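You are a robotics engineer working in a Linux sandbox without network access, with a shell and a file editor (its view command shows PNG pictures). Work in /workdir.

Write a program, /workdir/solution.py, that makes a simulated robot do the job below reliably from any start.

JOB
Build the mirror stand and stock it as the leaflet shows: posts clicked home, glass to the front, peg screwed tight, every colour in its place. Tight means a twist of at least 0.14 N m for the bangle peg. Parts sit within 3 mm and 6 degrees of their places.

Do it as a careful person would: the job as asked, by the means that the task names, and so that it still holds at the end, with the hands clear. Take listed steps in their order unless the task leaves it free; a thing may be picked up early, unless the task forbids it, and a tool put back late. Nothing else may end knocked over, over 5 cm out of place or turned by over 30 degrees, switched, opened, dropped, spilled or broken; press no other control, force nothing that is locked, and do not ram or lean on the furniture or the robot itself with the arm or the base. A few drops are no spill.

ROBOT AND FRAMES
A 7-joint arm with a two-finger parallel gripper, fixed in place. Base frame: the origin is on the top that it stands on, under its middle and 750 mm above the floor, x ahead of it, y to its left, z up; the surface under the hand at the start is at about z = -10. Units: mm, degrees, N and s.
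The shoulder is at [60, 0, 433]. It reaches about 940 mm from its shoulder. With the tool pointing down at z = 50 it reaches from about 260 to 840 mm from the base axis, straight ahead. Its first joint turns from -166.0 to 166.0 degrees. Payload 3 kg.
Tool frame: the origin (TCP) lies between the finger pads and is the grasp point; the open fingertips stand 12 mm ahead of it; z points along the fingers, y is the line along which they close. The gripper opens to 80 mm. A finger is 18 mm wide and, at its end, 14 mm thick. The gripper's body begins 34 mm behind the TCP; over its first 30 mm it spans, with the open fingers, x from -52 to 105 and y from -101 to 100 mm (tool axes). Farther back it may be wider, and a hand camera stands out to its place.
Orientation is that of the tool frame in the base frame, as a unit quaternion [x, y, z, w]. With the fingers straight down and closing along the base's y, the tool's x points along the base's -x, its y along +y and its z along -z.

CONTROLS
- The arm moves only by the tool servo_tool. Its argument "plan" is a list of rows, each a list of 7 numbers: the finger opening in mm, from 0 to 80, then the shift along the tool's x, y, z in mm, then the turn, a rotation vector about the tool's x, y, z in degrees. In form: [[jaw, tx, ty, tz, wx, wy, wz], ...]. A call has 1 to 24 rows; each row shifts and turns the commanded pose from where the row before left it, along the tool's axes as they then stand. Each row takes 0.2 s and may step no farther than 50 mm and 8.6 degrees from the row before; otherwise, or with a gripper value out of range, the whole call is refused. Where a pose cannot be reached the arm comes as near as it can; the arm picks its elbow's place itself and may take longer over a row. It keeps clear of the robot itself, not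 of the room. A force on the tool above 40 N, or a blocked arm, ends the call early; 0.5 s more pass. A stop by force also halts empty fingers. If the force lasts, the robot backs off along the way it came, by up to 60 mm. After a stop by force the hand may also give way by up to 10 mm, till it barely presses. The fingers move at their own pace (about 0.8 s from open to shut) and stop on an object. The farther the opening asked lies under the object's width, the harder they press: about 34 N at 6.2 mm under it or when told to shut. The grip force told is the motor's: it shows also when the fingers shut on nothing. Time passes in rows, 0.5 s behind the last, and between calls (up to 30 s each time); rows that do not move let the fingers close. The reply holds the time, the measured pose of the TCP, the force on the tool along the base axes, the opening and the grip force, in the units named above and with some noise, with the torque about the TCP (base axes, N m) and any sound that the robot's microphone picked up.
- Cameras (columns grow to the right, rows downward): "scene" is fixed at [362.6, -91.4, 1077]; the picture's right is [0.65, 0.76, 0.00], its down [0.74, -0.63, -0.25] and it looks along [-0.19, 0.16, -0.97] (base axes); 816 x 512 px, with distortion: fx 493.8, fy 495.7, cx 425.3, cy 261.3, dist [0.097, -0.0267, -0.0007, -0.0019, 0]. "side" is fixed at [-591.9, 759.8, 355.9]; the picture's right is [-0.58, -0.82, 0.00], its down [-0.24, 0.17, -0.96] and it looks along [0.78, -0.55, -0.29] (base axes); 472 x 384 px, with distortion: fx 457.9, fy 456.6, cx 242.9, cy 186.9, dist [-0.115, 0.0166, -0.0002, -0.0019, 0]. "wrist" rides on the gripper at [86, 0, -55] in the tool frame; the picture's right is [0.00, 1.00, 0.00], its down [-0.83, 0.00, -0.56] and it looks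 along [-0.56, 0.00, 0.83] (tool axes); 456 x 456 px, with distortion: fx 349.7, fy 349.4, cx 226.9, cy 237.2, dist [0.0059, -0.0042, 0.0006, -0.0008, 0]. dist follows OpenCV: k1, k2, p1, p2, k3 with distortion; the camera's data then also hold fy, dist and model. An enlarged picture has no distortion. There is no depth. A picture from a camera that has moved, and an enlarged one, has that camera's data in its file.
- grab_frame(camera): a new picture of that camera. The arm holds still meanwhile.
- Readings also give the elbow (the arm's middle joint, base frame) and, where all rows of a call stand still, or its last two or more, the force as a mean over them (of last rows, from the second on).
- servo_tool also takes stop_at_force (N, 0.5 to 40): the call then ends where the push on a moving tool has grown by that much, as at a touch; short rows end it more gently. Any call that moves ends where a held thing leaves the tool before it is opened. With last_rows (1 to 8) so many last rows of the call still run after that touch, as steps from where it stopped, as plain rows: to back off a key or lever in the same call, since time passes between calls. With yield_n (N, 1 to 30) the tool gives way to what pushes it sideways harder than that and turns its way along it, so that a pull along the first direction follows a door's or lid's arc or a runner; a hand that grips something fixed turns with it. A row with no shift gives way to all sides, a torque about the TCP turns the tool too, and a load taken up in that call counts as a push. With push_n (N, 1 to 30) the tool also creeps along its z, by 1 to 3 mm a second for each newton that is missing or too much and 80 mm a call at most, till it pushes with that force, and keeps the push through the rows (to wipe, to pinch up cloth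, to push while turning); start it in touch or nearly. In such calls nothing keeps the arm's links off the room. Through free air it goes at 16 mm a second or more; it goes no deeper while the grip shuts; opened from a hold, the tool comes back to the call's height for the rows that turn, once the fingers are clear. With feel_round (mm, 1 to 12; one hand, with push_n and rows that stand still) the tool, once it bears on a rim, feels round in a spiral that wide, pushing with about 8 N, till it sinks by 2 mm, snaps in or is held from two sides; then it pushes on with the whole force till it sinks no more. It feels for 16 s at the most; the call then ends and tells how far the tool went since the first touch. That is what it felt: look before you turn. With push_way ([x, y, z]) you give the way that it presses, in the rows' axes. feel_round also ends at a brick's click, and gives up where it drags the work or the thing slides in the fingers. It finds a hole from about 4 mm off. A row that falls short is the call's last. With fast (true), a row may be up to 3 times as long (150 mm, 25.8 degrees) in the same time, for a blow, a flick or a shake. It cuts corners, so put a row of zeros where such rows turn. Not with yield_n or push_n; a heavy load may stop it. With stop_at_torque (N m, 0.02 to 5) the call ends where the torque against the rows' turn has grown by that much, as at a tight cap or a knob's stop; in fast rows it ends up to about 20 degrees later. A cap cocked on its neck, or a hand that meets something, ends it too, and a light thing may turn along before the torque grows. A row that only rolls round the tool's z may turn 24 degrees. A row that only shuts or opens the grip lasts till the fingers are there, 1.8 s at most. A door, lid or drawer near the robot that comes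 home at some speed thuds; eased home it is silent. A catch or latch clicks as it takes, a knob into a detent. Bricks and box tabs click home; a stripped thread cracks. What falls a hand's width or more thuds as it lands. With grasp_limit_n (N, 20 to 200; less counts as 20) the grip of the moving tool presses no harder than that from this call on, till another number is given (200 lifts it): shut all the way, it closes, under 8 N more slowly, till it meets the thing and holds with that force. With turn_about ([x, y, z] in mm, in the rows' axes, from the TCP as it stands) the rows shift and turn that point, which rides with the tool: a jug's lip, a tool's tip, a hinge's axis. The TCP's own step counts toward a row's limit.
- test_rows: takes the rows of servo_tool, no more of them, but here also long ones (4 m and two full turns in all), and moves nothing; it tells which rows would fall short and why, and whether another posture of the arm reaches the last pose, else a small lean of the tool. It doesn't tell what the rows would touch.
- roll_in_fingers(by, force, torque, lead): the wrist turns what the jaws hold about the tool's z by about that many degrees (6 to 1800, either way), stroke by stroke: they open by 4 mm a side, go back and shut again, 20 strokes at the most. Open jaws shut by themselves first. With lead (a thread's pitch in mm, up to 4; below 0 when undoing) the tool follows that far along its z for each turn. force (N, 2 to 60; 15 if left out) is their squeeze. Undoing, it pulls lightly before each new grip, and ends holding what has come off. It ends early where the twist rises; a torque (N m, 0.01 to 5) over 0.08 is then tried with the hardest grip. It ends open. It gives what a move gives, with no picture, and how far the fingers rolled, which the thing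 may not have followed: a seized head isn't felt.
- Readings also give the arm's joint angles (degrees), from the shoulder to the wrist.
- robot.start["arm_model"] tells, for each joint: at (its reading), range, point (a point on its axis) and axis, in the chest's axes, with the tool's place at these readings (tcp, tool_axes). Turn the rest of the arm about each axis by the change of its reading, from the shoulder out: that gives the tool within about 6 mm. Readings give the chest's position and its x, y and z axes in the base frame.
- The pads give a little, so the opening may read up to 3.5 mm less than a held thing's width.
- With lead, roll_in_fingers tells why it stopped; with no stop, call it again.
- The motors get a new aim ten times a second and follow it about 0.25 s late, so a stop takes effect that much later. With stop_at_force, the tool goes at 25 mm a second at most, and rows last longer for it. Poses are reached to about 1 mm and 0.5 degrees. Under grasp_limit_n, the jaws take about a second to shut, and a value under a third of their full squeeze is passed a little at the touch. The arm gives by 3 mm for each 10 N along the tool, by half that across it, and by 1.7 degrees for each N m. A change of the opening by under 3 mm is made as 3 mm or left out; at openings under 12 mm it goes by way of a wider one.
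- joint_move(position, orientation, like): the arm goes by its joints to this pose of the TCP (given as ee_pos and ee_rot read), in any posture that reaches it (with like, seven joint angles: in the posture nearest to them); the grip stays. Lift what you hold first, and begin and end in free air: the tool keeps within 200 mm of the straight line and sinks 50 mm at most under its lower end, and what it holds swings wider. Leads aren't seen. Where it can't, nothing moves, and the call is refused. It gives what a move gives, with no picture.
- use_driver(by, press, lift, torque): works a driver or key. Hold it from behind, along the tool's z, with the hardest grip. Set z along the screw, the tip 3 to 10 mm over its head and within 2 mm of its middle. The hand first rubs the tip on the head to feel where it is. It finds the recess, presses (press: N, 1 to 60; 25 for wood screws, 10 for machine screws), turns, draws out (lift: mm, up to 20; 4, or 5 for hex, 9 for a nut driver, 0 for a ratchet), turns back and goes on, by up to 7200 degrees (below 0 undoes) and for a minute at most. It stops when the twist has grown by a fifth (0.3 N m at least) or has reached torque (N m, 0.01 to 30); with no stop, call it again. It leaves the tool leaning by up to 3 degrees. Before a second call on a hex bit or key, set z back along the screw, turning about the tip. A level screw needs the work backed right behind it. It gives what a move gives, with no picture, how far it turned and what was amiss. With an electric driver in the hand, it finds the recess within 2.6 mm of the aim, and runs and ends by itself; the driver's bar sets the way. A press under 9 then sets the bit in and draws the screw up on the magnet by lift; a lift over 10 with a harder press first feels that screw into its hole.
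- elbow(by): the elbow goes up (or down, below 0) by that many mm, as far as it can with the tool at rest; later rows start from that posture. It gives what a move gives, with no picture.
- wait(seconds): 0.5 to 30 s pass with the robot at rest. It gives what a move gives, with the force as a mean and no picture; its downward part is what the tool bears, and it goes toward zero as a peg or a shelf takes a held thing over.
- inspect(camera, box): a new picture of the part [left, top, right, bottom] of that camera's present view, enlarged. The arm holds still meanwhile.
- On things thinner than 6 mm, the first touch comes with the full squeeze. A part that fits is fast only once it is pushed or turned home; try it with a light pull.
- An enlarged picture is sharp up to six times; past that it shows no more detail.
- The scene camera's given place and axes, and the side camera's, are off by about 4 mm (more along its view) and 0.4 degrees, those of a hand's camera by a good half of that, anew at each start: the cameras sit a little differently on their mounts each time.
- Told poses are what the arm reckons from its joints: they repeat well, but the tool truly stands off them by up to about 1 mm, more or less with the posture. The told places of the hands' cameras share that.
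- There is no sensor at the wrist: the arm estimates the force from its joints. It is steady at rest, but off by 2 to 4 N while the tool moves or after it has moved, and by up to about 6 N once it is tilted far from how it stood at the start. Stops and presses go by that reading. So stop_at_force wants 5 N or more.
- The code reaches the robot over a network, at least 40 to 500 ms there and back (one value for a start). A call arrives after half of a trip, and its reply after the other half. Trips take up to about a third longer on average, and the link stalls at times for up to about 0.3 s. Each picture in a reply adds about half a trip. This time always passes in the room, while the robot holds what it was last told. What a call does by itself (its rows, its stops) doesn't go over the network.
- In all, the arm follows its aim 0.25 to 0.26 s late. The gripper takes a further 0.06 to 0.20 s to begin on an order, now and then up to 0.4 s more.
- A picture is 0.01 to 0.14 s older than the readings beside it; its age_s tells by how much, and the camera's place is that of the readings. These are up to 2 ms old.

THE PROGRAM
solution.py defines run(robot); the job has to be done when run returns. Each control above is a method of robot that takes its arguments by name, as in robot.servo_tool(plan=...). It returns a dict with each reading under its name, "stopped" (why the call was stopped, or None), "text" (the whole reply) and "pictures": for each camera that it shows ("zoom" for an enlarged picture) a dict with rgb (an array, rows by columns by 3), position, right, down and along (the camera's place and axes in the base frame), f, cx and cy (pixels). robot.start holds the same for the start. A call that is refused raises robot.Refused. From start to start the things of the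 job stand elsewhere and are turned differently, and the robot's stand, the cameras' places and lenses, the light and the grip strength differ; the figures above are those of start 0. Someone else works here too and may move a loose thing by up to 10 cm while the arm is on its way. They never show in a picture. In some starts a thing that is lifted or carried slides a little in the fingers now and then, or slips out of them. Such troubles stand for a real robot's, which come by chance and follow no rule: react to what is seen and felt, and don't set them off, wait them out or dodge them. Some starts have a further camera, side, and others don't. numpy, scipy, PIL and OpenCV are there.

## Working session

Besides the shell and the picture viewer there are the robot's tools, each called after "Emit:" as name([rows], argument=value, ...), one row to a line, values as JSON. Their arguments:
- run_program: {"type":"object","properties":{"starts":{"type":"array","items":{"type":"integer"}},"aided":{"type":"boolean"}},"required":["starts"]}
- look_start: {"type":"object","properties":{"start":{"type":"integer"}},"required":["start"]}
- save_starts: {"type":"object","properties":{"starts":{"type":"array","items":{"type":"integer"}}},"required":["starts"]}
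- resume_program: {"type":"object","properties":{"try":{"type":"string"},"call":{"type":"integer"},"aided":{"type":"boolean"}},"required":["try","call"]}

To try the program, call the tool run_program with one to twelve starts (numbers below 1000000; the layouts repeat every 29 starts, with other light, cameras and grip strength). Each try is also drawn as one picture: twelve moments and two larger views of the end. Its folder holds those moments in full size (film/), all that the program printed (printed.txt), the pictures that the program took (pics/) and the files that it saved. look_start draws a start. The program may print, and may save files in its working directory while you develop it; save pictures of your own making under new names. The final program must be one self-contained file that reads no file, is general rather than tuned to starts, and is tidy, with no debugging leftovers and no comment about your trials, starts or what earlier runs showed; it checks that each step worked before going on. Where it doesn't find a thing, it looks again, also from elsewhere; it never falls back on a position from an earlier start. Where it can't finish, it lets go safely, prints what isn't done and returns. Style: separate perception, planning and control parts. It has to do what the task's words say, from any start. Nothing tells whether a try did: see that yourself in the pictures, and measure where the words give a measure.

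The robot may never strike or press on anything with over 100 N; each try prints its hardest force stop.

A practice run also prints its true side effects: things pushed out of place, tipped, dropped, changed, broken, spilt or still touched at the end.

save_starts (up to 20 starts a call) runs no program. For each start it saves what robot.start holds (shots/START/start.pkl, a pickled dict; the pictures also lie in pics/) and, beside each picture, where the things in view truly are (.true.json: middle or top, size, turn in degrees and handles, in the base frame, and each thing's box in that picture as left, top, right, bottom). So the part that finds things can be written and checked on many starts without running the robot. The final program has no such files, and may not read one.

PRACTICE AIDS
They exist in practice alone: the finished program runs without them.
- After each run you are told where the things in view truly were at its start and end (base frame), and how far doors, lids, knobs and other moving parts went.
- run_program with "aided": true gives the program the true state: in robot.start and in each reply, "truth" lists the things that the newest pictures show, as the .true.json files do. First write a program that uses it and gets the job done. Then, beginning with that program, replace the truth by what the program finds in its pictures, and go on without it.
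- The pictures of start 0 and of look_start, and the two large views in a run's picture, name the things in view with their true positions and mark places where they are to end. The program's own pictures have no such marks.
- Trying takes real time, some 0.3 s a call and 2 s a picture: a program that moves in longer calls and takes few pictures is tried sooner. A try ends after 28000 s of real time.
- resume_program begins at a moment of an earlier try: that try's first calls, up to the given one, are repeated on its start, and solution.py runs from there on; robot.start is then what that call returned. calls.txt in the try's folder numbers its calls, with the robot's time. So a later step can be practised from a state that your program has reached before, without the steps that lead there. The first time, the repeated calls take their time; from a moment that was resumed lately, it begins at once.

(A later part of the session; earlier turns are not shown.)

```bash
cd /workdir && cat dev/parts/30_view.py dev/parts/32_layout.py dev/parts/50_plan.py
```

```text
# ==================================================================== perception


class View:
    """An enlarged (hence undistorted) picture and the pose of its camera."""

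    def __init__(self, picture, joints=None):
        axes = np.column_stack([picture[k] for k in ("right", "down", "along")])
        u, _, vt = np.linalg.svd(axes)
        self.told = np.eye(4)
        self.told[:3, :3], self.told[:3, 3] = u @ vt, picture["position"]
        self.T, self.joints, self.tool = self.told, joints, None
        self.f, self.centre = picture["f"], np.array([picture["cx"], picture["cy"]])
        self.rgb = np.asarray(picture["rgb"], np.float32)
        self.size = np.array(self.rgb.shape[1::-1])
        self.log = np.log(cv2.GaussianBlur(self.rgb, (0, 0), 0.9) + 12)
        self.blinds = Boxes()  # the robot's own parts in this picture
        self._edge_maps = {}

    @property
    def eye(self):
        return self.T[:3, 3]

    def in_frame(self, frame):
        """The same picture, with places reckoned in another frame."""
        view = copy.copy(self)
        view.T, view.blinds = inv(frame) @ self.T, self.blinds.at(inv(frame))
        return view

    def pixels(self, in_camera):
        return self.centre + self.f * in_camera[..., :2] / np.maximum(in_camera[..., 2:], 1.0)

    def project(self, points):
        return self.pixels(apply(inv(self.T), points))

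    def inside(self, uv, margin=2.0):
        return ((uv >= margin) & (uv <= self.size - 1 - margin)).all(-1)

    def sees(self, points, blinds=Boxes()):
        return self.inside(self.project(points)) & ~(blinds + self.blinds).hide(points, self.eye)

    def edge_map(self, radius):
        """For eight directions, how clear an edge lies within a radius of each pixel."""
        radius = int(round(radius))
        if radius not in self._edge_maps:
            gx, gy = (cv2.Sobel(self.log, -1, *order) / 8 for order in ((1, 0), (0, 1)))
            xx, yy, xy = (gx * gx).sum(2), (gy * gy).sum(2), (gx * gy).sum(2)
            direction, clear = np.arctan2(2 * xy, xx - yy) / 2, (xx + yy) / (xx + yy + 0.04 ** 2)
            disc = cv2.getStructuringElement(cv2.MORPH_ELLIPSE, (2 * radius + 1,) * 2)
            maps = [cv2.dilate(clear * np.cos(direction - k * np.pi / 8) ** 8, disc) for k in range(8)]
            self._edge_maps[radius] = np.stack([cv2.GaussianBlur(m, (0, 0), 0.3 + radius / 2) for m in maps])
        return self._edge_maps[radius]

    def on_level(self, uv, z):
        """Where the rays of some pixels meet a level plane."""
        xy = (np.asarray(uv, float) - self.centre) / self.f
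        ray = np.concatenate([xy, np.ones_like(xy[..., :1])], -1) @ self.T[:3, :3].T
        return self.eye + ray * (z - self.eye[2]) / np.minimum(ray[..., 2:], -1e-3)


def sample(image, uv):
    """Bilinear samples of an image at an array of pixel places."""
    flat = uv.reshape(-1, 2).astype(np.float32)
    width = 1024
    grid = np.pad(flat, ((0, -len(flat) % width), (0, 0))).reshape(-1, width, 2)
    values = cv2.remap(image, grid, None, cv2.INTER_LINEAR, borderMode=cv2.BORDER_REPLICATE)
    return values.reshape(grid.shape[0] * width, -1)[:len(flat)].reshape(uv.shape[:-1] + image.shape[2:])


class Trace:
    """The picture edges that lie near a shape's visible edges in one view."""

    STEPS = 41
    CLEAR = 0.03  # step in log brightness per pixel that makes a clear edge

    def __init__(self, view, shape, in_camera, reach, blinds):
        self.view = view
        rows = shape.visible(inv(in_camera)[:3, 3])
        p = apply(in_camera, rows[:, :3])
        keep = view.inside(view.pixels(p)) & (p[:, 2] > 20)
        keep[keep] = ~(blinds + view.blinds).hide(apply(view.T, p[keep]), view.eye)
        self.share = keep.mean() if len(keep) else 0.0
        rows, p = rows[keep], p[keep]
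        self.points, self.uv = rows[:, :3], view.pixels(p)
        self.scale = view.f / p[:, 2]
        tangent = view.pixels(p + rows[:, 3:6] @ in_camera[:3, :3].T) - self.uv
        self.length = np.minimum(norm(tangent) / self.scale, 1)
        tangent = unit(tangent)
        self.normal = tangent[:, ::-1] * (1, -1)
        self.offset = self.strength = np.zeros((0, 1))
        if len(p):
            self._find_edges(tangent, np.maximum(reach * self.scale, 4.0))

    def _find_edges(self, tangent, reach):
        offset = reach[:, None] * np.linspace(-1, 1, self.STEPS)
        spacing = offset[:, 1:2] - offset[:, :1]
        half = np.maximum(0.7, spacing / 2)[..., None] * self.normal[:, None]
        line = self.uv[:, None] + offset[..., None] * self.normal[:, None]
        line = line + np.array([-1.5, 0, 1.5])[:, None, None, None] * tangent[:, None]
        step = norm((sample(self.view.log, line + half) - sample(self.view.log, line - half)).mean(0)) / 1.4
        left, mid, right = step[:, :-2], step[:, 1:-1], step[:, 2:]
        peak = (mid >= left) & (mid > right)
        shift = np.clip(0.5 * (right - left) / np.maximum(2 * mid - left - right, 1e-9), -0.5, 0.5)
        self.offset = offset[:, 1:-1] + shift * spacing
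        self.strength = np.where(peak, mid, 0)

    def moved(self, in_camera):
        """How far each sample moves across its edge, in pixels, for another pose."""
        return ((self.view.pixels(apply(in_camera, self.points)) - self.uv) * self.normal).sum(1)

    def match(self, moved, tolerance):
        """For each sample the way to its likeliest edge, in pixels, and the trust in that edge."""
        way = self.offset - moved[:, None]
        near = np.exp(-0.5 * (way / np.maximum(tolerance * self.scale, 1.0)[:, None]) ** 2)
        best = np.arange(len(way)), (np.minimum(self.strength, 8 * self.CLEAR) ** 0.7 * near).argmax(1)
        strength = self.strength[best]
        return way[best], near[best] * strength ** 2 / (strength ** 2 + self.CLEAR ** 2)


class Fit:
    """Adjusts the numbers x till the shapes' edges lie on the pictures' edges.

    scene(x) lists (view, shape, the shape's pose in that camera); spread is how
    far each number is expected to lie from zero, reach how far off an edge may be.
    """

    def __init__(self, scene, spread, reach=4.0, blinds=Boxes(), finest=0.4):
        spread = np.asarray(spread, float)
        self.x = np.zeros(len(spread))
        tolerance = reach / 2
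        while True:
            self.traces = [Trace(*item, 2.5 * tolerance, blinds) for item in scene(self.x)]
            self._settle(scene, spread, tolerance)
            if tolerance <= finest:
                break
            tolerance = max(finest, tolerance * 0.6)
        trust = [t.match(m, finest * 1.5)[1] for t, m in zip(self.traces, self._moved(scene, self.x))]
        self.trust = np.concatenate(trust)
        length = np.concatenate([t.length for t in self.traces])
        self.score = (self.trust * length).sum() / (length.sum() + 2)
        self.share = max(t.share for t in self.traces)

    def _moved(self, scene, x):
        return [t.moved(item[2]) for t, item in zip(self.traces, scene(x))]

    def _settle(self, scene, spread, tolerance):
        scale = np.concatenate([t.scale for t in self.traces])
        length = np.concatenate([t.length for t in self.traces])
        noise = np.hypot(1.0, scale * tolerance)
        h = 0.01
        J = np.column_stack([np.concatenate(self._moved(scene, self.x + d)) / h for d in np.eye(len(spread)) * h])
        for _ in range(4):
            matches = [t.match(m, tolerance) for t, m in zip(self.traces, self._moved(scene, self.x))]
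            way, trust = (np.concatenate(part) for part in zip(*matches))
            JW = J.T * (trust * length / noise ** 2)
            self.covariance = np.linalg.inv(JW @ J + np.diag(spread ** -2.0))
            self.x = self.x + self.covariance @ (JW @ way - self.x / spread ** 2)


def refine(views, shape, T, spread, reach=3.0, blinds=Boxes(), finest=0.4, about=None):
    """The pose near T at which a shape fits the views, and that fit.

    spread gives the expected error along the base axes and about them, at a point or the shape's middle.
    """
    middle = pose(*(apply(T, shape.edges.points.mean(0)) if about is None else about))
    local, cameras = inv(middle) @ T, [inv(view.T) @ middle for view in views]

    def scene(x):
        moved = twist(x) @ local
        return [(view, shape, camera @ moved) for view, camera in zip(views, cameras)]

    fit = Fit(scene, np.maximum(spread, 1e-3), reach, blinds, finest)
    return middle @ twist(fit.x) @ local, fit


def disc_grid(radius, step):
    line = np.arange(-(radius // step), radius // step + 1) * step
    grid = np.array([(x, y, 0.0) for x in line for y in line])
    return grid[norm(grid) <= radius]


def sweep(views, shape, poses, radius, step, blinds=Boxes(), most=90):
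    """Slides a shape level about each pose; gives the best edge score and place for each, best first."""
    shifts, found = disc_grid(radius, step), []
    for T in poses:
        total, weight = np.zeros(len(shifts)), np.zeros(len(shifts))
        for view in views:
            rows = shape.visible(apply(inv(T), view.eye))
            rows = rows[np.linspace(0, len(rows) - 1, min(most, len(rows))).astype(int)]
            points = apply(T, rows[:, :3])
            shown = ~(blinds + view.blinds).hide(points, view.eye)
            scale = view.f / norm(points.mean(0) - view.eye)
            along = view.project(points + rows[:, 3:6] @ T[:3, :3].T) - view.project(points)
            direction = np.rint(np.arctan2(along[:, 1], along[:, 0]) * 8 / np.pi + 4).astype(int) % 8
            length = norm(along) / max(norm(along).sum(), 1e-6)
            uv = view.pixels(apply(inv(view.T), points) + (shifts @ view.T[:3, :3])[:, None])
            counts = view.inside(uv) * shown * length
            u, v = np.moveaxis(np.clip(uv + 0.5, 0, view.size - 1).astype(int), 2, 0)
            total += (view.edge_map(min(0.5 * step * scale, 20))[direction, v, u] * counts).sum(1)
            weight += counts.sum(1)
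        score = total / (weight + 0.15)
        found.append((score.max(), shifted(T, shifts[score.argmax()])))
    return sorted(found, key=lambda item: -item[0])


def spun(T, angles, about=(0, 0, 0)):
    """The pose turned about the upright through one of its points, by each angle."""
    pivot = pose(*apply(T, about))
    return [pivot @ pose(yaw=a) @ inv(pivot) @ T for a in angles]


def best_fit(views, shape, guesses, spread, reach, blinds=Boxes(), finest=0.4):
    """The best score and pose that any of the guesses can be refined to."""
    fits = [refine(views, shape, T, spread, reach, blinds, finest) for _, T in guesses]
    return max(((fit.score, T) for T, fit in fits), key=lambda item: item[0])


class Calibration:
    """How the wrist camera sits on its mount, and by how much the joints are off their readings."""

    SPREAD = np.array([2.5] * 3 + [0.3] * 3 + [0.12] * 7)

    def __init__(self, x=np.zeros(13)):
        self.camera, self.bias = CAMERA @ twist(x[:6]), x[6:]

    def correction(self, joints):
        told, true = arm_frames([joints, joints + self.bias])[:, 7]
        return true @ inv(told)

    def place(self, view):
        view.tool = self.correction(view.joints) @ view.told @ inv(CAMERA)
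        view.T = view.tool @ self.camera


def calibrate(board_views, finger_views, rough):
    """The calibration and the board's pose that explain views of the board and of the open fingers."""
    boards, fingers = [], []
    guesses = [raised(T, dz) for T in spun(rough, np.arange(-4.5, 5, 1.5)) for dz in (-12, -6, 0, 6, 12)]
    for view in board_views:
        score, T = best_fit([view], BOARD, sweep([view], BOARD, guesses, 36, 4)[:3], (4, 4, 4, 1, 1, 2), 7, finest=0.3)
        log('board view', score)
        if score > 0.6:
            boards.append((view, view.project(apply(T, BOARD.edges.points[::20]))))
    for view in finger_views:
        view = view.in_frame(view.T)
        near = sweep([view], FINGER_MARKS, [raised(inv(CAMERA), dz) for dz in range(-8, 9, 2)], 9, 0.5)
        score, T = best_fit([view], FINGER_MARKS, near[:3], (1, 1, 2, 0.3, 0.3, 0.3), 1, finest=0.15)
        log('finger view', score)
        if score > 0.55:
            fingers.append((view, view.project(apply(T, FINGER_MARKS.edges.points[::8]))))
    if len(boards) < 4 or len(fingers) < 2:
        return None, rough

    def misses(x):
        trial, board, off = Calibration(x[:13]), rough @ pose(*x[13:]), [x[:13] / Calibration.SPREAD]
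        for view, uv in boards:
            trial.place(view)
            off.append((view.project(apply(board, BOARD.edges.points[::20])) - uv)[view.inside(uv)].ravel() / 1.5)
        for view, uv in fingers:
            marks = apply(inv(trial.camera), FINGER_MARKS.edges.points[::8])
            off.append((view.pixels(marks) - uv)[view.inside(uv)].ravel() / 4)
        return np.concatenate(off)

    x = optimize.least_squares(misses, np.zeros(17)).x
    log('calibration', x, np.sqrt((misses(x) ** 2).mean()))
    return Calibration(x[:13]), rough @ pose(*x[13:])


def fit_in_hand(view, kind, held):
    """A held part's pose in the tool's frame and how well it shows there; it may have slid between the pads."""
    pads = turn(x=-90)  # the frame in which the pads are level
    views = [view.in_frame(view.tool @ pads)]
    T = inv(pads) @ held
    best, fit = refine(views, kind.shape, T, (0.7, 0.5, 0.3, 0.4, 0.4, 0.7), 3.0, about=(0, 0, 0))
    score = fit.score
    guesses = sweep(views, kind.shape, [pose(yaw=a) @ T for a in np.arange(-24, 25, 1.5)], 15, 1.5)
    for _, guess in guesses[:3]:
        slid_to, fit = refine(views, kind.shape, guess, (2, 2, 0.3, 0.4, 0.4, 2), 3.0, about=(0, 0, 0))
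        if fit.score > score + 0.06:
            best, score = slid_to, fit.score - 0.05
    return pads @ best, score


def log_colour(rgb):
    """Log brightness, log of red over green and log of green over blue."""
    log = np.log(rgb + 4.0)
    return np.stack([log.mean(-1), log[..., 0] - log[..., 1], log[..., 1] - log[..., 2]], -1)


def ramp(value, zero, one):
    return np.clip((value - zero) / (one - zero), 0, 1)


class TableMap:
    """The colours of the table top as the scene camera sees them, to find the board and the trays."""

    CELL = 5.0
    CORNER = np.array([-600.0, -1100.0])

    def __init__(self):
        self.grid = self.CORNER + self.CELL * np.dstack(np.meshgrid(np.arange(350), np.arange(440)))
        self.walnut = self.bamboo = np.zeros(self.grid.shape[:2], np.float32)

    def add(self, view):
        uv = view.project(np.dstack([self.grid, np.full(self.grid.shape[:2], 8.0)]))
        seen = view.inside(uv)
        colour = log_colour(sample(cv2.GaussianBlur(view.rgb, (0, 0), 1.2), uv))
        light, red, yellow = np.moveaxis(colour - np.median(colour[seen], 0), 2, 0)
        seen = seen * ramp(light, -1.6, -1.2)
        walnut = seen * ramp(red, 0.15, 0.25) * ramp(yellow, 0.0, 0.1) * ramp(yellow - red, 0.1, 0.02)
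        bamboo = seen * ramp(red, 0.08, 0.15) * ramp(yellow, 0.2, 0.3) * ramp(yellow - red, 0.02, 0.1)
        self.walnut = np.maximum(self.walnut, walnut).astype(np.float32)
        self.bamboo = np.maximum(self.bamboo, bamboo).astype(np.float32)

    def _rectangle(self, likeness, half, yaws, near=None):
        """The pose of the rectangle that the colour fills best, and how well it does."""
        cells = self.CELL * np.dstack(np.meshgrid(np.arange(-44, 45), np.arange(-44, 45)))
        best = (-np.inf, None)
        for yaw in yaws:
            outside = (abs(cells @ pose(yaw=yaw)[:2, :2]) - half).max(2)
            body = ramp(outside, 2.5, -2.5)
            kernel = (body - (1 - body) * (outside < 15)) / body.sum()
            score = cv2.filter2D(likeness, -1, kernel.astype(np.float32), borderType=cv2.BORDER_CONSTANT)
            if near is not None:
                score[norm(self.grid - near[:2]) > 200] = -1
            at = np.unravel_index(score.argmax(), score.shape)
            if score[at] > best[0]:
                best = (score[at], pose(*self.grid[at], 0, yaw))
        return best

    def layout(self):
        """The rough poses of the board and the two trays, and how well the worst of them shows."""
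        shown, board = self._rectangle(self.walnut, (170, 75), np.arange(0, 180, 2.0))
        if apply(inv(board), (0, 0, 0))[1] > 0:  # its front faces the robot
            board = board @ pose(yaw=180)
        poses = [raised(board, BOARD_THICKNESS - 5)]
        for side in (-1, 1):
            score, tray = self._rectangle(self.bamboo, TRAY_HALF, yaw_of(board) + np.arange(-40, 41, 2.0),
                                          apply(board, (side * 330, 0, 0)))
            poses.append(raised(tray, TRAY_FLOOR - 5))
            shown = min(shown, score / 0.8)
        return poses, shown


# ====================================================================== planning

SHOULDER = np.array([60.0, 0.0, 433.0])
ARM_LINKS = ((0, 0, 0), (0, -90, 0), (0, 90, 316), (82.5, 90, 0), (-82.5, -90, 384), (0, 90, 0), (88, 90, 0))
JOINT_SIGN = np.array([1, 1, 1, -1, 1, -1, 1.0])
JOINT_ZERO = np.array([0, 0, 0, 0, 0, 180, 0.0])
JOINT_RANGE = np.array([(-164, 164), (-99, 99), (-164, 164), (6, 174), (-164, 164), (-33, 179), (-209, 119.0)])
STRAIGHT_ELBOW = 27.0
ARM_BALLS = np.array([  # link, place on it, radius
    (1, 0, -150, 0, 62), (1, 0, 0, 70, 60), (0, 0, -70, 0, 60), (2, 0, 0, -80, 60), (2, 82, 55, 0, 56),
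    (3, 0, 0, 55, 56), (3, -82, 80, 0, 58), (4, 0, 0, -220, 58), (4, 0, 50, -170, 45), (4, 0, 85, -110, 35),
    (4, 0, 90, -55, 38), (4, 0, 82, 0, 50), (4, 0, 35, 0, 50), (4, 0, -8, 0, 52), (5, 45, 0, 0, 48),
    (5, 88, 40, 0, 50), (5, 88, -15, 0, 50)], float)
FOREARM = slice(7, None)


def arm_frames(q):
    """The frames of the seven links and of the tool, for rows of joint angles."""
    angle = np.radians(np.atleast_2d(q) * JOINT_SIGN + JOINT_ZERO)
    T, frames = pose(*SHOULDER), []
    spin = np.tile(np.eye(4), (len(angle), 1, 1))
    for (a, alpha, d), c, s in zip(ARM_LINKS, np.cos(angle).T, np.sin(angle).T):
        spin[:, 0, 0], spin[:, 0, 1], spin[:, 1, 0], spin[:, 1, 1], spin[:, 2, 3] = c, -s, s, c, d
        T = T @ (pose(a) @ turn(x=alpha)) @ spin
        frames.append(T)
    return np.stack(frames + [T @ pose(0, 0, 207, 180)], 1)


def solve_joints(targets, seeds, steps=14):
    """Joint angles near the seeds that reach the tool poses; NaN where none are found."""
    q = np.array(np.broadcast_to(seeds, (len(targets), 7)), float)
    lost = np.isnan(q).any(1)
    q[lost] = JOINT_RANGE.mean(1)
    low, high = JOINT_RANGE[:, 0] + 0.5, JOINT_RANGE[:, 1] - 0.5
    low[3] = STRAIGHT_ELBOW + 8
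    free = np.ones_like(q)
    for _ in range(steps):
        F = arm_frames(q)
        twist_left = Rotation.from_matrix(targets[:, :3, :3] @ F[:, 7, :3, :3].transpose(0, 2, 1)).as_rotvec()
        error = np.hstack([targets[:, :3, 3] - F[:, 7, :3, 3], 250 * twist_left])
        if norm(error).max() < 0.1:
            break
        axes = F[:, :7, :3, 2] * JOINT_SIGN[:, None]
        Jt = np.concatenate([np.cross(axes, F[:, 7:, :3, 3] - F[:, :7, :3, 3]), 250 * axes], 2)
        W = Jt * free[..., None]
        dq = np.degrees(W @ np.linalg.solve(Jt.transpose(0, 2, 1) @ W + 60 * np.eye(6), error[..., None]))[..., 0]
        wanted = q + dq / np.maximum(abs(dq).max(1, keepdims=True) / 25, 1)
        q = np.clip(wanted, low, high)
        free = np.where(q == wanted, 1.0, 0.01)
    q[lost | (norm(error) > 0.5)] = np.nan
    return q


def all_postures(targets):
    """Postures for each tool pose, found by putting the wrist at many places round the tool's axis."""
    z = targets[:, None, :3, 2]
    back = SHOULDER - targets[:, None, :3, 3] + 207 * z
    outward = -unit(back - z * (back * z).sum(2, keepdims=True))
    angle = np.radians(np.tile(np.arange(-120, 121, 5.0), 2))[:, None]
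    x6 = outward * np.cos(angle) + np.cross(z, outward) * np.sin(angle)
    R6 = np.stack(np.broadcast_arrays(x6, -z, np.cross(z, x6)), 3)
    vx, vy, vz = np.moveaxis(((back + 88 * x6)[:, :, None] @ R6)[:, :, 0], 2, 0)  # the shoulder, from the wrist
    x7 = (-targets[:, None, None, :3, 0] @ R6)[:, :, 0]
    upper, fore = np.hypot(316, 82.5), np.hypot(384, 82.5)
    with np.errstate(invalid="ignore"):
        bend = np.arccos((vx ** 2 + vy ** 2 + vz ** 2 - upper ** 2 - fore ** 2) / (2 * upper * fore))
        q4 = -bend - np.arctan2(82.5, 316) - np.arctan2(82.5, 384)
        along = -384 - 316 * np.cos(q4) + 82.5 * np.sin(q4)
        q6 = np.arctan2(vx, vy) + np.repeat((1, -1), len(angle) // 2) * np.arccos(along / np.hypot(vx, vy))
    q5 = np.arctan2(vz, vx * np.cos(q6) - vy * np.sin(q6))
    wrist = Rotation.from_euler("YZY", np.nan_to_num(np.stack([-q4, q5, -q6], 2)).reshape(-1, 3)).as_matrix()
    R3 = R6 @ (wrist @ turn(x=90)[:3, :3]).transpose(0, 2, 1).reshape(R6.shape)
    q = np.concatenate([np.stack([np.arctan2(s * R3[..., 1, 2], s * R3[..., 0, 2]),
                                  s * np.arccos(np.clip(R3[..., 2, 2], -1, 1)),
                                  np.arctan2(s * R3[..., 2, 1], -s * R3[..., 2, 0]),
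                                  q4, q5, q6, np.arctan2(x7[..., 2], x7[..., 0])], 2) for s in (1, -1)], 1)
    middle = JOINT_RANGE.mean(1)
    return middle + wrap((np.degrees(q) - JOINT_ZERO) * JOINT_SIGN - middle)


def posture_cost(q):
    """Grows as joints near their ends, the arm stretches or the elbow swings out."""
    room = np.minimum(q - JOINT_RANGE[:, 0], JOINT_RANGE[:, 1] - q)
    cost = (ramp(room, np.array([25, 20, 25, 8, 25, 20, 30]), 0) ** 2).sum(-1) * 2.5
    cost += 3 * ramp(q[..., 3] - STRAIGHT_ELBOW, 40, 5) ** 2 + (q[..., 2] / 90) ** 2 + (q[..., 4] / 150) ** 2
    return np.where((room > (3, 3, 3, 0.4, 3, 3, 5)).all(-1), cost, np.inf)


def arm_clearance(q, obstacles):
    """The least gap of the arm's links to the obstacles; gaps within the robot, which it minds itself, count fourfold."""
    q = np.atleast_2d(q)
    F = arm_frames(np.nan_to_num(q))
    links = F[:, ARM_BALLS[:, 0].astype(int)]
    balls = (links[..., :3, :3] @ ARM_BALLS[:, 1:4, None])[..., 0] + links[..., :3, 3]

    def gap(boxes, which):
        return (boxes.distance(balls[:, which].reshape(-1, 3)).reshape(len(q), -1) - ARM_BALLS[which, 4]).min(1)

    own = np.min([gap(STAND, slice(None)), gap(TRUNK, FOREARM), box_clearance(PALM, F[:, 7], STAND + TRUNK, 15.0)], 0)
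    least = np.minimum(4 * own, gap(obstacles, FOREARM))
    return np.where(np.isnan(q).any(1), -1.0, least)


def postures(targets, obstacles, least_gap=6.0):
    """The best posture for each tool pose, and its cost (infinite where there is none)."""
    options = all_postures(np.asarray(targets).reshape(-1, 4, 4))
    plain = posture_cost(options)
    order = plain.argsort(1)
    rows = np.arange(len(options))
    best, cost = np.full((len(rows), 7), np.nan), np.full(len(rows), np.inf)
    for rank in (0, 1, 2, 3, 5, 7, 10, 14, 19):
        k = np.flatnonzero(plain[rows, order[:, rank]] + 0.1 < cost)
        if not len(k):
            break
        q = options[k, order[k, rank]]
        gap = arm_clearance(q, obstacles)
        trial = np.where(gap > least_gap, plain[k, order[k, rank]] + 2 * ramp(gap, 45, least_gap) ** 2, np.inf)
        better = trial < cost[k]
        best[k[better]], cost[k[better]] = q[better], trial[better]
    return best, cost
```

```bash
cd /workdir && cat dev/parts/52_plan2.py dev/parts/60_control.py
```

```text
HOVER = 12.0  # height over a seat's entry at which a part is clear of it
BACK = 60.0  # the hand comes and goes this far in a straight line


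class Station:
    """A grasp on a part at some place: the tool's pose, posture and opening, and where the empty hand is clear."""

    def __init__(self, grasp, tool, height, opening, way, q, cost):
        self.grasp, self.tool, self.height, self.opening, self.q, self.cost = grasp, tool, height, opening, q, cost
        self.clear = shifted(tool, way * BACK)


def slid(poses, by):
    poses = np.array(poses)
    poses[..., :3, 3] += by
    return poses


def swept_clearance(moving, poses, by, fixed, enough=3.0):
    stops = np.concatenate([slid(poses, by * t) for t in (0.12, 0.3, 0.52, 0.76, 1)])
    return box_clearance(moving, stops, fixed, enough).reshape(5, -1).min(0)


def finger_room(tools, width, seat, taking, own, others, fixtures):
    """For each tool pose the best height over the seat and finger opening, with a cost."""
    best = np.tile([np.inf, 0, 0], (len(tools), 1))
    spares = (9, 6, 4, 2.8) if taking else (5, 2.8)
    openings = [min(80, max(14, width + 2 * spare)) for spare in spares]
    fit = [box_clearance(finger_boxes(opening), tools, own, 2.0) > 0.2 for opening in openings]
    for height in np.unique(np.append(np.arange(0, seat.sink, 2.0), seat.sink)):
        at = slid(tools, UP * height)
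        palm = np.zeros(len(at))
        hopeful = best[:, 0] > height / 12 + 0.15
        palm[hopeful] = box_clearance(PALM, at[hopeful], others, 12.0)
        for spare, opening, fits in zip(spares, openings, fit):
            cost = 1.5 * ramp(palm, 12, 2) ** 2 + height / 12 + (6 / spare ** 2 if taking else 0.3 / spare)
            k = np.flatnonzero((palm > 2) & fits & (cost < best[:, 0]))
            fingers = finger_boxes(opening, width)
            gap, fixed = (box_clearance(fingers, at[k], boxes, 5.0) for boxes in (others, fixtures))
            cost = cost[k] + 0.8 * ramp(gap, 4, 0.5) ** 2 + ramp(fixed - gap, 0, 3)
            better = (gap > 0.5) & (cost < best[k, 0])
            best[k[better]] = np.column_stack([cost[better], np.tile((height, opening), (better.sum(), 1))])
    return best.T


def free_ways(tools, hand, own, others):
    """For each tool pose a direction in which the hand gets clear; NaN where there is none."""
    ways = np.full((len(tools), 3), np.nan)
    for up in (0, 1, 100, -0.3):
        k = np.flatnonzero(np.isnan(ways[:, 0]))
        way = unit(up * UP - tools[k, :3, 2])
        free = ((swept_clearance(hand, tools[k], way * BACK, others) > 0.5)
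                & (swept_clearance(hand, tools[k], way * BACK, own) > -0.5))
        ways[k[free]] = way[free]
    return ways


def stations(world, part, seat, options, taking):
    """The grasps with which a part can be taken from a seat, or let go there."""
    obstacles = world.obstacles(part)
    others = (obstacles + STAND).within(seat.T[:3, 3], 400)
    own = part.kind.shape.boxes.at(seat.T)
    found = []
    for width in {g.width for g in options}:
        group = np.array([g for g in options if g.width == width])
        tools = np.array([seat.T @ g.T for g in group])
        k = (tools[:, 2, 2] < 0.15) & (abs(tools[:, 2, 1]) < 0.4)
        group, tools = group[k], tools[k]
        costs, heights, openings = finger_room(tools, width, seat, taking, own, others, world.fixtures() + STAND)
        for opening in np.unique(openings[np.isfinite(costs)]):
            k = np.flatnonzero(np.isfinite(costs) & (openings == opening))
            at, rise = slid(tools[k], UP * heights[k, None]), UP * (seat.entry + HOVER - heights[k, None])
            ways = free_ways(at, PALM + finger_boxes(opening), own, others)
            free = ~np.isnan(ways[:, 0]) & (swept_clearance(PALM + finger_boxes(width), at, rise, others) > 0.5)
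            if free.any():
                k, at, rise, ways = k[free], at[free], rise[free], ways[free]
                q, extra = postures_through(at, (ways * BACK, rise), obstacles)
                extra += costs[k] + 3 * abs(at[:, 2, 1]) + [g.cost / 2 for g in group[k]]
                found += [Station(*row) for row in zip(group[k], at, heights[k], openings[k], ways, q, extra)
                          if np.isfinite(row[-1])]
    return found


def postures_through(tools, shifts, obstacles):
    """Postures at the tool poses from which the arm can also go by each of the shifts, and their costs."""
    ends = [tools] + [slid(tools, by) for by in shifts]
    best, cost = np.full((len(tools), 7), np.nan), np.full(len(tools), np.inf)
    k = np.arange(len(tools))
    for first in ends:
        seed, least = postures(first[k], obstacles)
        k, seed, least = k[np.isfinite(least)], seed[np.isfinite(least)], least[np.isfinite(least)]
        if len(k):
            qs = [solve_joints(end[k], seed) for end in ends]
            trial = np.max([least] + [np.where(arm_clearance(q, obstacles) > 5, posture_cost(q), np.inf) for q in qs], 0)
            better = trial < cost[k]
            best[k[better]], cost[k[better]] = qs[0][better], trial[better]
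            k = k[trial > least + 1]
        if not len(k):
            break
    return best, cost


def cheapest_pair(takes, gives):
    cheapest = {s.grasp.family: s for s in sorted(gives, key=lambda s: -s.cost)}
    pairs = [(a.cost + cheapest[a.grasp.family].cost, a, cheapest[a.grasp.family])
             for a in takes if a.grasp.family in cheapest]
    return min(pairs, key=lambda pair: pair[0], default=(np.inf, None, None))


def related(kind, found):
    families = {s.grasp.family for s in found}
    return [g for g in kind.grasps if g.family in families]


def present_seat(part, T):
    """The seat that a part at T has to be lifted out of."""
    return Seat(T, part.kind.stand if T[2, 2] > 0.9 else 0.0)


def free_places(world, part, attitudes):
    """Seats on the table, tray or board where a part has room, handiest first."""
    places = [world.parts_tray @ pose(x, y) for x in (-70, 0, 70) for y in (-48, 0, 48)]
    places += [world.board @ pose(x, y, -BOARD_THICKNESS) for x in range(-550, 551, 100) for y in (-125, -215, -305)]
    places += [world.board @ pose(x, y) for x, y in ((-50, 12), (10, 12), (135, 20), (-140, 48), (0, 30))]
    places = np.array([T @ A for T in places for A in attitudes])
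    room = box_clearance(part.kind.shape.boxes, slid(places, 12 * UP), world.obstacles(part) + STAND)
    level = box_clearance(part.kind.shape.boxes.grown(1.0), slid(places, 3.5 * UP), world.fixtures())
    places = sorted(places[(room > 9) & (level > 0) & world.over_table(places[:, :3, 3])],
                    key=lambda T: abs(norm(T[:2, 3] - SHOULDER[:2]) - 430) + 0.3 * norm(T[:3, 3] - part.middle))
    return [Seat(T, 0.0, 1.0) for T in places]


def resting_places(world, part):
    """Seats where a part can be stood upright in order to take it anew."""
    if part.name in BRUSH_STANDS:
        seats = [Seat(world.stock_tray @ pose(*xy), BRUSH_STAND_HEIGHT, 14.0) for xy in BRUSH_STANDS.values()]
        taken = [p.T[:3, 3] for p in world.parts.values() if p is not part and p.T is not None]
        return [seat for seat in seats if norm(np.array(taken) - seat.T[:3, 3]).min() > 15]
    if part.kind.stand:
        return []
    return free_places(world, part, [pose(yaw=a) for a in ((0,) if part.kind.round else (0, 45, 90, 135))])[:12]


DETOUR = 5.0  # the cost of setting a part down on its way


def plan_transfer(world, part, T, seat, gives):
    """How to take a part at T, and where to let go: at its seat, or first upright at a resting place."""
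    kind = part.kind
    takes = stations(world, part, present_seat(part, T), kind.grasps, True)
    best = (*cheapest_pair(takes, gives), seat)
    if takes and gives:
        least = DETOUR + min(s.cost for s in takes) + min(s.cost for s in gives)
        for rest in resting_places(world, part) if best[0] > least + 1.5 else ():
            cost, take, give = cheapest_pair(takes, stations(world, part, rest, related(kind, takes), False))
            if cost + DETOUR < best[0]:
                cost += DETOUR + cheapest_pair(stations(world, part, rest, related(kind, gives), True), gives)[0]
                best = min(best, (cost, take, give, rest), key=lambda plan: plan[0])
            if best[0] < least + 2.5:
                break
    return best, takes


def plan_move(world, part, seat, options):
    """The next move that brings a part toward its seat: (cost, station to take, station to give, seat)."""
    gives = stations(world, part, seat, options, False)
    best, takes = plan_transfer(world, part, part.T, seat, gives)
    if takes and gives and best[0] > 3 * DETOUR and part.T[2, 2] < 0.5:
        lying = shifted(part.T, -part.middle)
        lying = raised(lying, -part.kind.shape.edges.at(lying).points[:, 2].min())
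        for rest in free_places(world, part, [pose(yaw=a) @ lying for a in range(0, 360, 60)])[:18]:
            cost, take, give = cheapest_pair(takes, stations(world, part, rest, related(part.kind, takes), False))
            if cost + DETOUR < best[0]:
                cost += DETOUR + plan_transfer(world, part, rest.T, seat, gives)[0][0]
                if cost < best[0]:
                    return cost, take, give, rest
    return best


ROOMY = 18.0  # the gap kept on the way from place to place
ABOVE_LOOSE_THINGS = 140.0  # and the height over the table


def joint_line(a, b, step=3.0):
    return np.linspace(a, b, 2 + int(abs(b - a).max() / step))


def exits(q, gaps):
    """Paths that lead from a posture up into free air, each with a cost; the plainest ones come first."""
    tool = arm_frames(q)[0, 7]
    out = unit((tool[:3, 3] - SHOULDER) * (1, 1, 0))
    side, back = np.cross(UP, out), -tool[:3, 2]
    least = min(4.0, gaps(q)[0] - 0.7)
    lengths = np.append([7, 14], np.arange(25.0, 330, 20))
    ways = [UP, UP + back, UP + 0.4 * out, UP - out, UP + side, UP - side, back, UP + out, UP - 3 * out,
            UP + 3 * side, UP - 3 * side, UP + 3 * out]
    for n, (lean, way) in enumerate(itertools.product((0, 0.15, -0.15), ways)):
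        tools = np.array([turn(*side * lean * d) @ tool for d in lengths])
        tools[:, :3, 3] = tool[:3, 3] + unit(way) * lengths[:, None]
        path = np.vstack([q, solve_joints(tools, q)])
        gap = gaps(path)
        reached = np.cumprod((gap > least) & (abs(np.diff(path, axis=0, prepend=q[None])).max(1) < 30))
        found = [(lengths[k - 1] + 10 * n, path[:k + 1]) for k in (4, 6, 8, 11, 14, 18) if reached[k] and gap[k] > ROOMY]
        if n == 0 and gap[0] > ROOMY:
            found.insert(0, (0.0, path[:1]))
        for cost, path in found[::-2]:
            heading = yaw_of(shifted(arm_frames(path[-1])[0, 7], -SHOULDER), 3)
            high = np.array([np.clip(heading, -150, 110), -12, 0, 128, 0, 64, path[-1, 6]])
            onward = joint_line(path[-1], high)
            if gaps(onward).min() > ROOMY:
                found.append((cost + 400, np.vstack([path, onward])))
        yield found


def plan_path(world, start, goal, load):
    """Joint angles from one posture to another that keep the arm and its load clear of everything."""
    obstacles = world.obstacles()
    corners = load.corners()

    def gaps(path):
        tools = arm_frames(np.nan_to_num(path))[:, 7]
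        return np.minimum(box_clearance(load, tools, obstacles + STAND + TRUNK), arm_clearance(path, obstacles))

    def passable(path):
        tools = arm_frames(path)[:, 7]
        if norm(apply(tools[0], corners) - apply(tools[-1], corners)).max() < 40 and len(path) < 8:
            gap = gaps(path)
            return gap.min() > min(10, gap[0] - 1, gap[-1] - 1)
        lowest = (tools[:, 2, :3] @ corners.T + tools[:, 2, 3:]).min()
        return lowest > world.table + ABOVE_LOOSE_THINGS and gaps(path[::4]).min() > ROOMY and gaps(path).min() > ROOMY

    if passable(joint_line(start, goal)):
        return joint_line(start, goal)
    ups, downs = [], []
    for new_ups, new_downs in zip(exits(start, gaps), exits(goal, gaps)):
        pairs = [*itertools.product(new_ups, downs + new_downs), *itertools.product(ups, new_downs)]
        for (_, up), (_, down) in sorted(pairs, key=lambda pair: pair[0][0] + pair[1][0]):
            across = joint_line(up[-1], down[-1])
            if passable(across):
                return np.vstack([up, across, down[::-1]])
        ups, downs = ups + new_ups, downs + new_downs
    return None


def plan_view(world, now, points, distance, earlier=(), slant=20.0, load=Boxes(), ignore=()):
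    """A posture from which the wrist camera sees the points, unlike the earlier camera poses."""
    target = points.mean(0)
    obstacles = world.obstacles()
    options = [(tilt, d, pose(*target, yaw) @ DOWN @ turn(y=34 - tilt) @ CAMERA @ pose(z=-d))
               for yaw in range(0, 360, 20) for tilt in (-15, 0, 15, 30, 42) for d in distance * np.array([1, 1.3])]
    cameras = np.array([C for _, _, C in options])
    cameras[:, :3, 3] = target - cameras[:, :3, 2] * np.array([d for _, d, _ in options])[:, None]
    tools = cameras @ inv(CAMERA)
    q, cost = postures(tools, obstacles, 25.0)
    cost[box_clearance(PALM + finger_boxes(80) + load, tools, obstacles + STAND, 40.0) < 35] = np.inf
    cost += [abs(tilt - slant) / 25 + 3 * (d / distance - 1) for tilt, d, _ in options]
    blinds = world.obstacles(*ignore).grown(-1.0) + STAND + TRUNK
    for k in np.flatnonzero(np.isfinite(cost)):
        cost[k] += 5 * blinds.hide(points, cameras[k, :3, 3]).mean() + abs(q[k] - now).max() / 150
        cost[k] += sum(3 * ramp(norm(rotvec(inv(C) @ cameras[k])), 80, 0)
                       + 2 * ramp(angle_between(C[:3, 2], cameras[k, :3, 2]), 30, 0) for C in earlier)
    return q[cost.argmin()] if np.isfinite(cost.min()) else None


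# ======================================================================= control


class Setback(Exception):
    """A step did not work out; the job may try it again."""


class Arm:
    """The robot's controls in terms of poses, with its latest readings."""

    def __init__(self, robot):
        self.robot, self.reading = robot, robot.start
        self.lenses = robot.start["pictures"]
        self.jaw = 80.0
        self.calibration = Calibration()
        self.sounds = ""

    def call(self, control, **arguments):
        try:
            reply = getattr(self.robot, control)(**arguments)
        except self.robot.Refused as refusal:
            raise Setback(f"{control} was refused: {refusal}") from refusal
        if "ee_pos" in reply:
            self.reading = reply
        self.sounds += " ".join(line for line in reply["text"].splitlines() if line.startswith(("sound", "heard")))
        return reply

    @property
    def tool(self):
        T = pose(*self.reading["ee_pos"])
        T[:3, :3] = Rotation.from_quat(self.reading["ee_rot"]).as_matrix()
        return self.calibration.correction(self.joints) @ T

    @property
    def joints(self):
        return np.array(self.reading["joint angles"], float)

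    @property
    def width(self):
        return self.reading["grip_width"]

    @property
    def force(self):
        return np.array(self.reading.get("mean force", self.reading["force"]), float)

    def rows(self, poses, step=40.0, angle=8.0):
        rows, at = [], self.tool
        for goal in poses:
            D = inv(at) @ goal
            n = 1 + int(max(norm(D[:3, 3]) / step, norm(rotvec(D)) / angle))
            points = [blend(at, goal, k / n) for k in range(n + 1)]
            steps = [inv(a) @ b for a, b in zip(points, points[1:])]
            rows += [[float(v) for v in (self.jaw, *S[:3, 3], *rotvec(S))] for S in steps]
            at = goal
        return rows

    def move(self, *poses, step=40.0, **options):
        """Moves the tool in straight lines; tells whether something stopped it."""
        rows = self.rows(poses, step)
        for k in range(0, len(rows), 24):
            if self.call("servo_tool", plan=rows[k:k + 24], **options)["stopped"]:
                return True
        return False

    def set_jaw(self, opening, **options):
        self.jaw = float(opening)
        self.call("servo_tool", plan=[[self.jaw, 0, 0, 0, 0, 0, 0]] * 3, **options)

    def take_posture(self, q):
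        T = arm_frames(q)[0, 7]
        return self.call("joint_move", position=T[:3, 3].tolist(),
                         orientation=Rotation.from_matrix(T[:3, :3]).as_quat().tolist(), like=q.tolist())["stopped"]

    def follow(self, path):
        """Leads the tool along a joint path, and brings the elbow back to it where it strays."""
        tools = arm_frames(path)[:, 7]
        marks = [0]
        for k in range(1, len(path) - 1):
            D = inv(tools[marks[-1]]) @ tools[k + 1]
            if norm(D[:3, 3]) > 44 or norm(rotvec(D)) > 8:
                marks.append(k)
        marks = marks[1:] + [len(path) - 1]
        for part in np.array_split(marks, 1 + len(marks) // 20):
            if self.move(*tools[part], step=48.0):
                raise Setback("the arm was stopped on its way")
            off = inv(tools[part[-1]]) @ self.tool
            astray = norm(off[:3, 3]) > 8 or norm(rotvec(off)) > 3
            if (astray or abs(self.joints - path[part[-1]]).max() > 25) and self.take_posture(path[part[-1]]):
                raise Setback("the arm was stopped on its way")

    def look(self, points, margin=8.0):
        """An enlarged wrist picture of some points and a margin round them."""
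        lens = self.lenses["wrist"]
        size = lens["rgb"].shape[0]
        p = apply(inv(self.tool @ self.calibration.camera), points)
        depth = np.maximum(p[:, 2:], 20)
        uv, pad = (lens["cx"], lens["cy"]) + lens["f"] * p[:, :2] / depth, lens["f"] * margin / depth
        low, high = np.clip((uv - pad).min(0), 0, size), np.clip((uv + pad).max(0), 0, size)
        side = int(np.clip((high - low).max(), size / 5, size))
        left, top = (int(v) for v in np.clip((low + high - side) / 2, 0, size - side))
        reply = self.call("inspect", camera="wrist", box=[left, top, left + side, top + side])
        view = View(reply["pictures"]["zoom"], self.joints)
        self.calibration.place(view)
        view.blinds = finger_boxes(self.width).grown(0.5).at(view.tool) + STAND + TRUNK
        return view

    def overview(self):
        """The scene camera's whole view."""
        height, width = self.lenses["scene"]["rgb"].shape[:2]
        return View(self.call("inspect", camera="scene", box=[0, 0, width, height])["pictures"]["zoom"])
```

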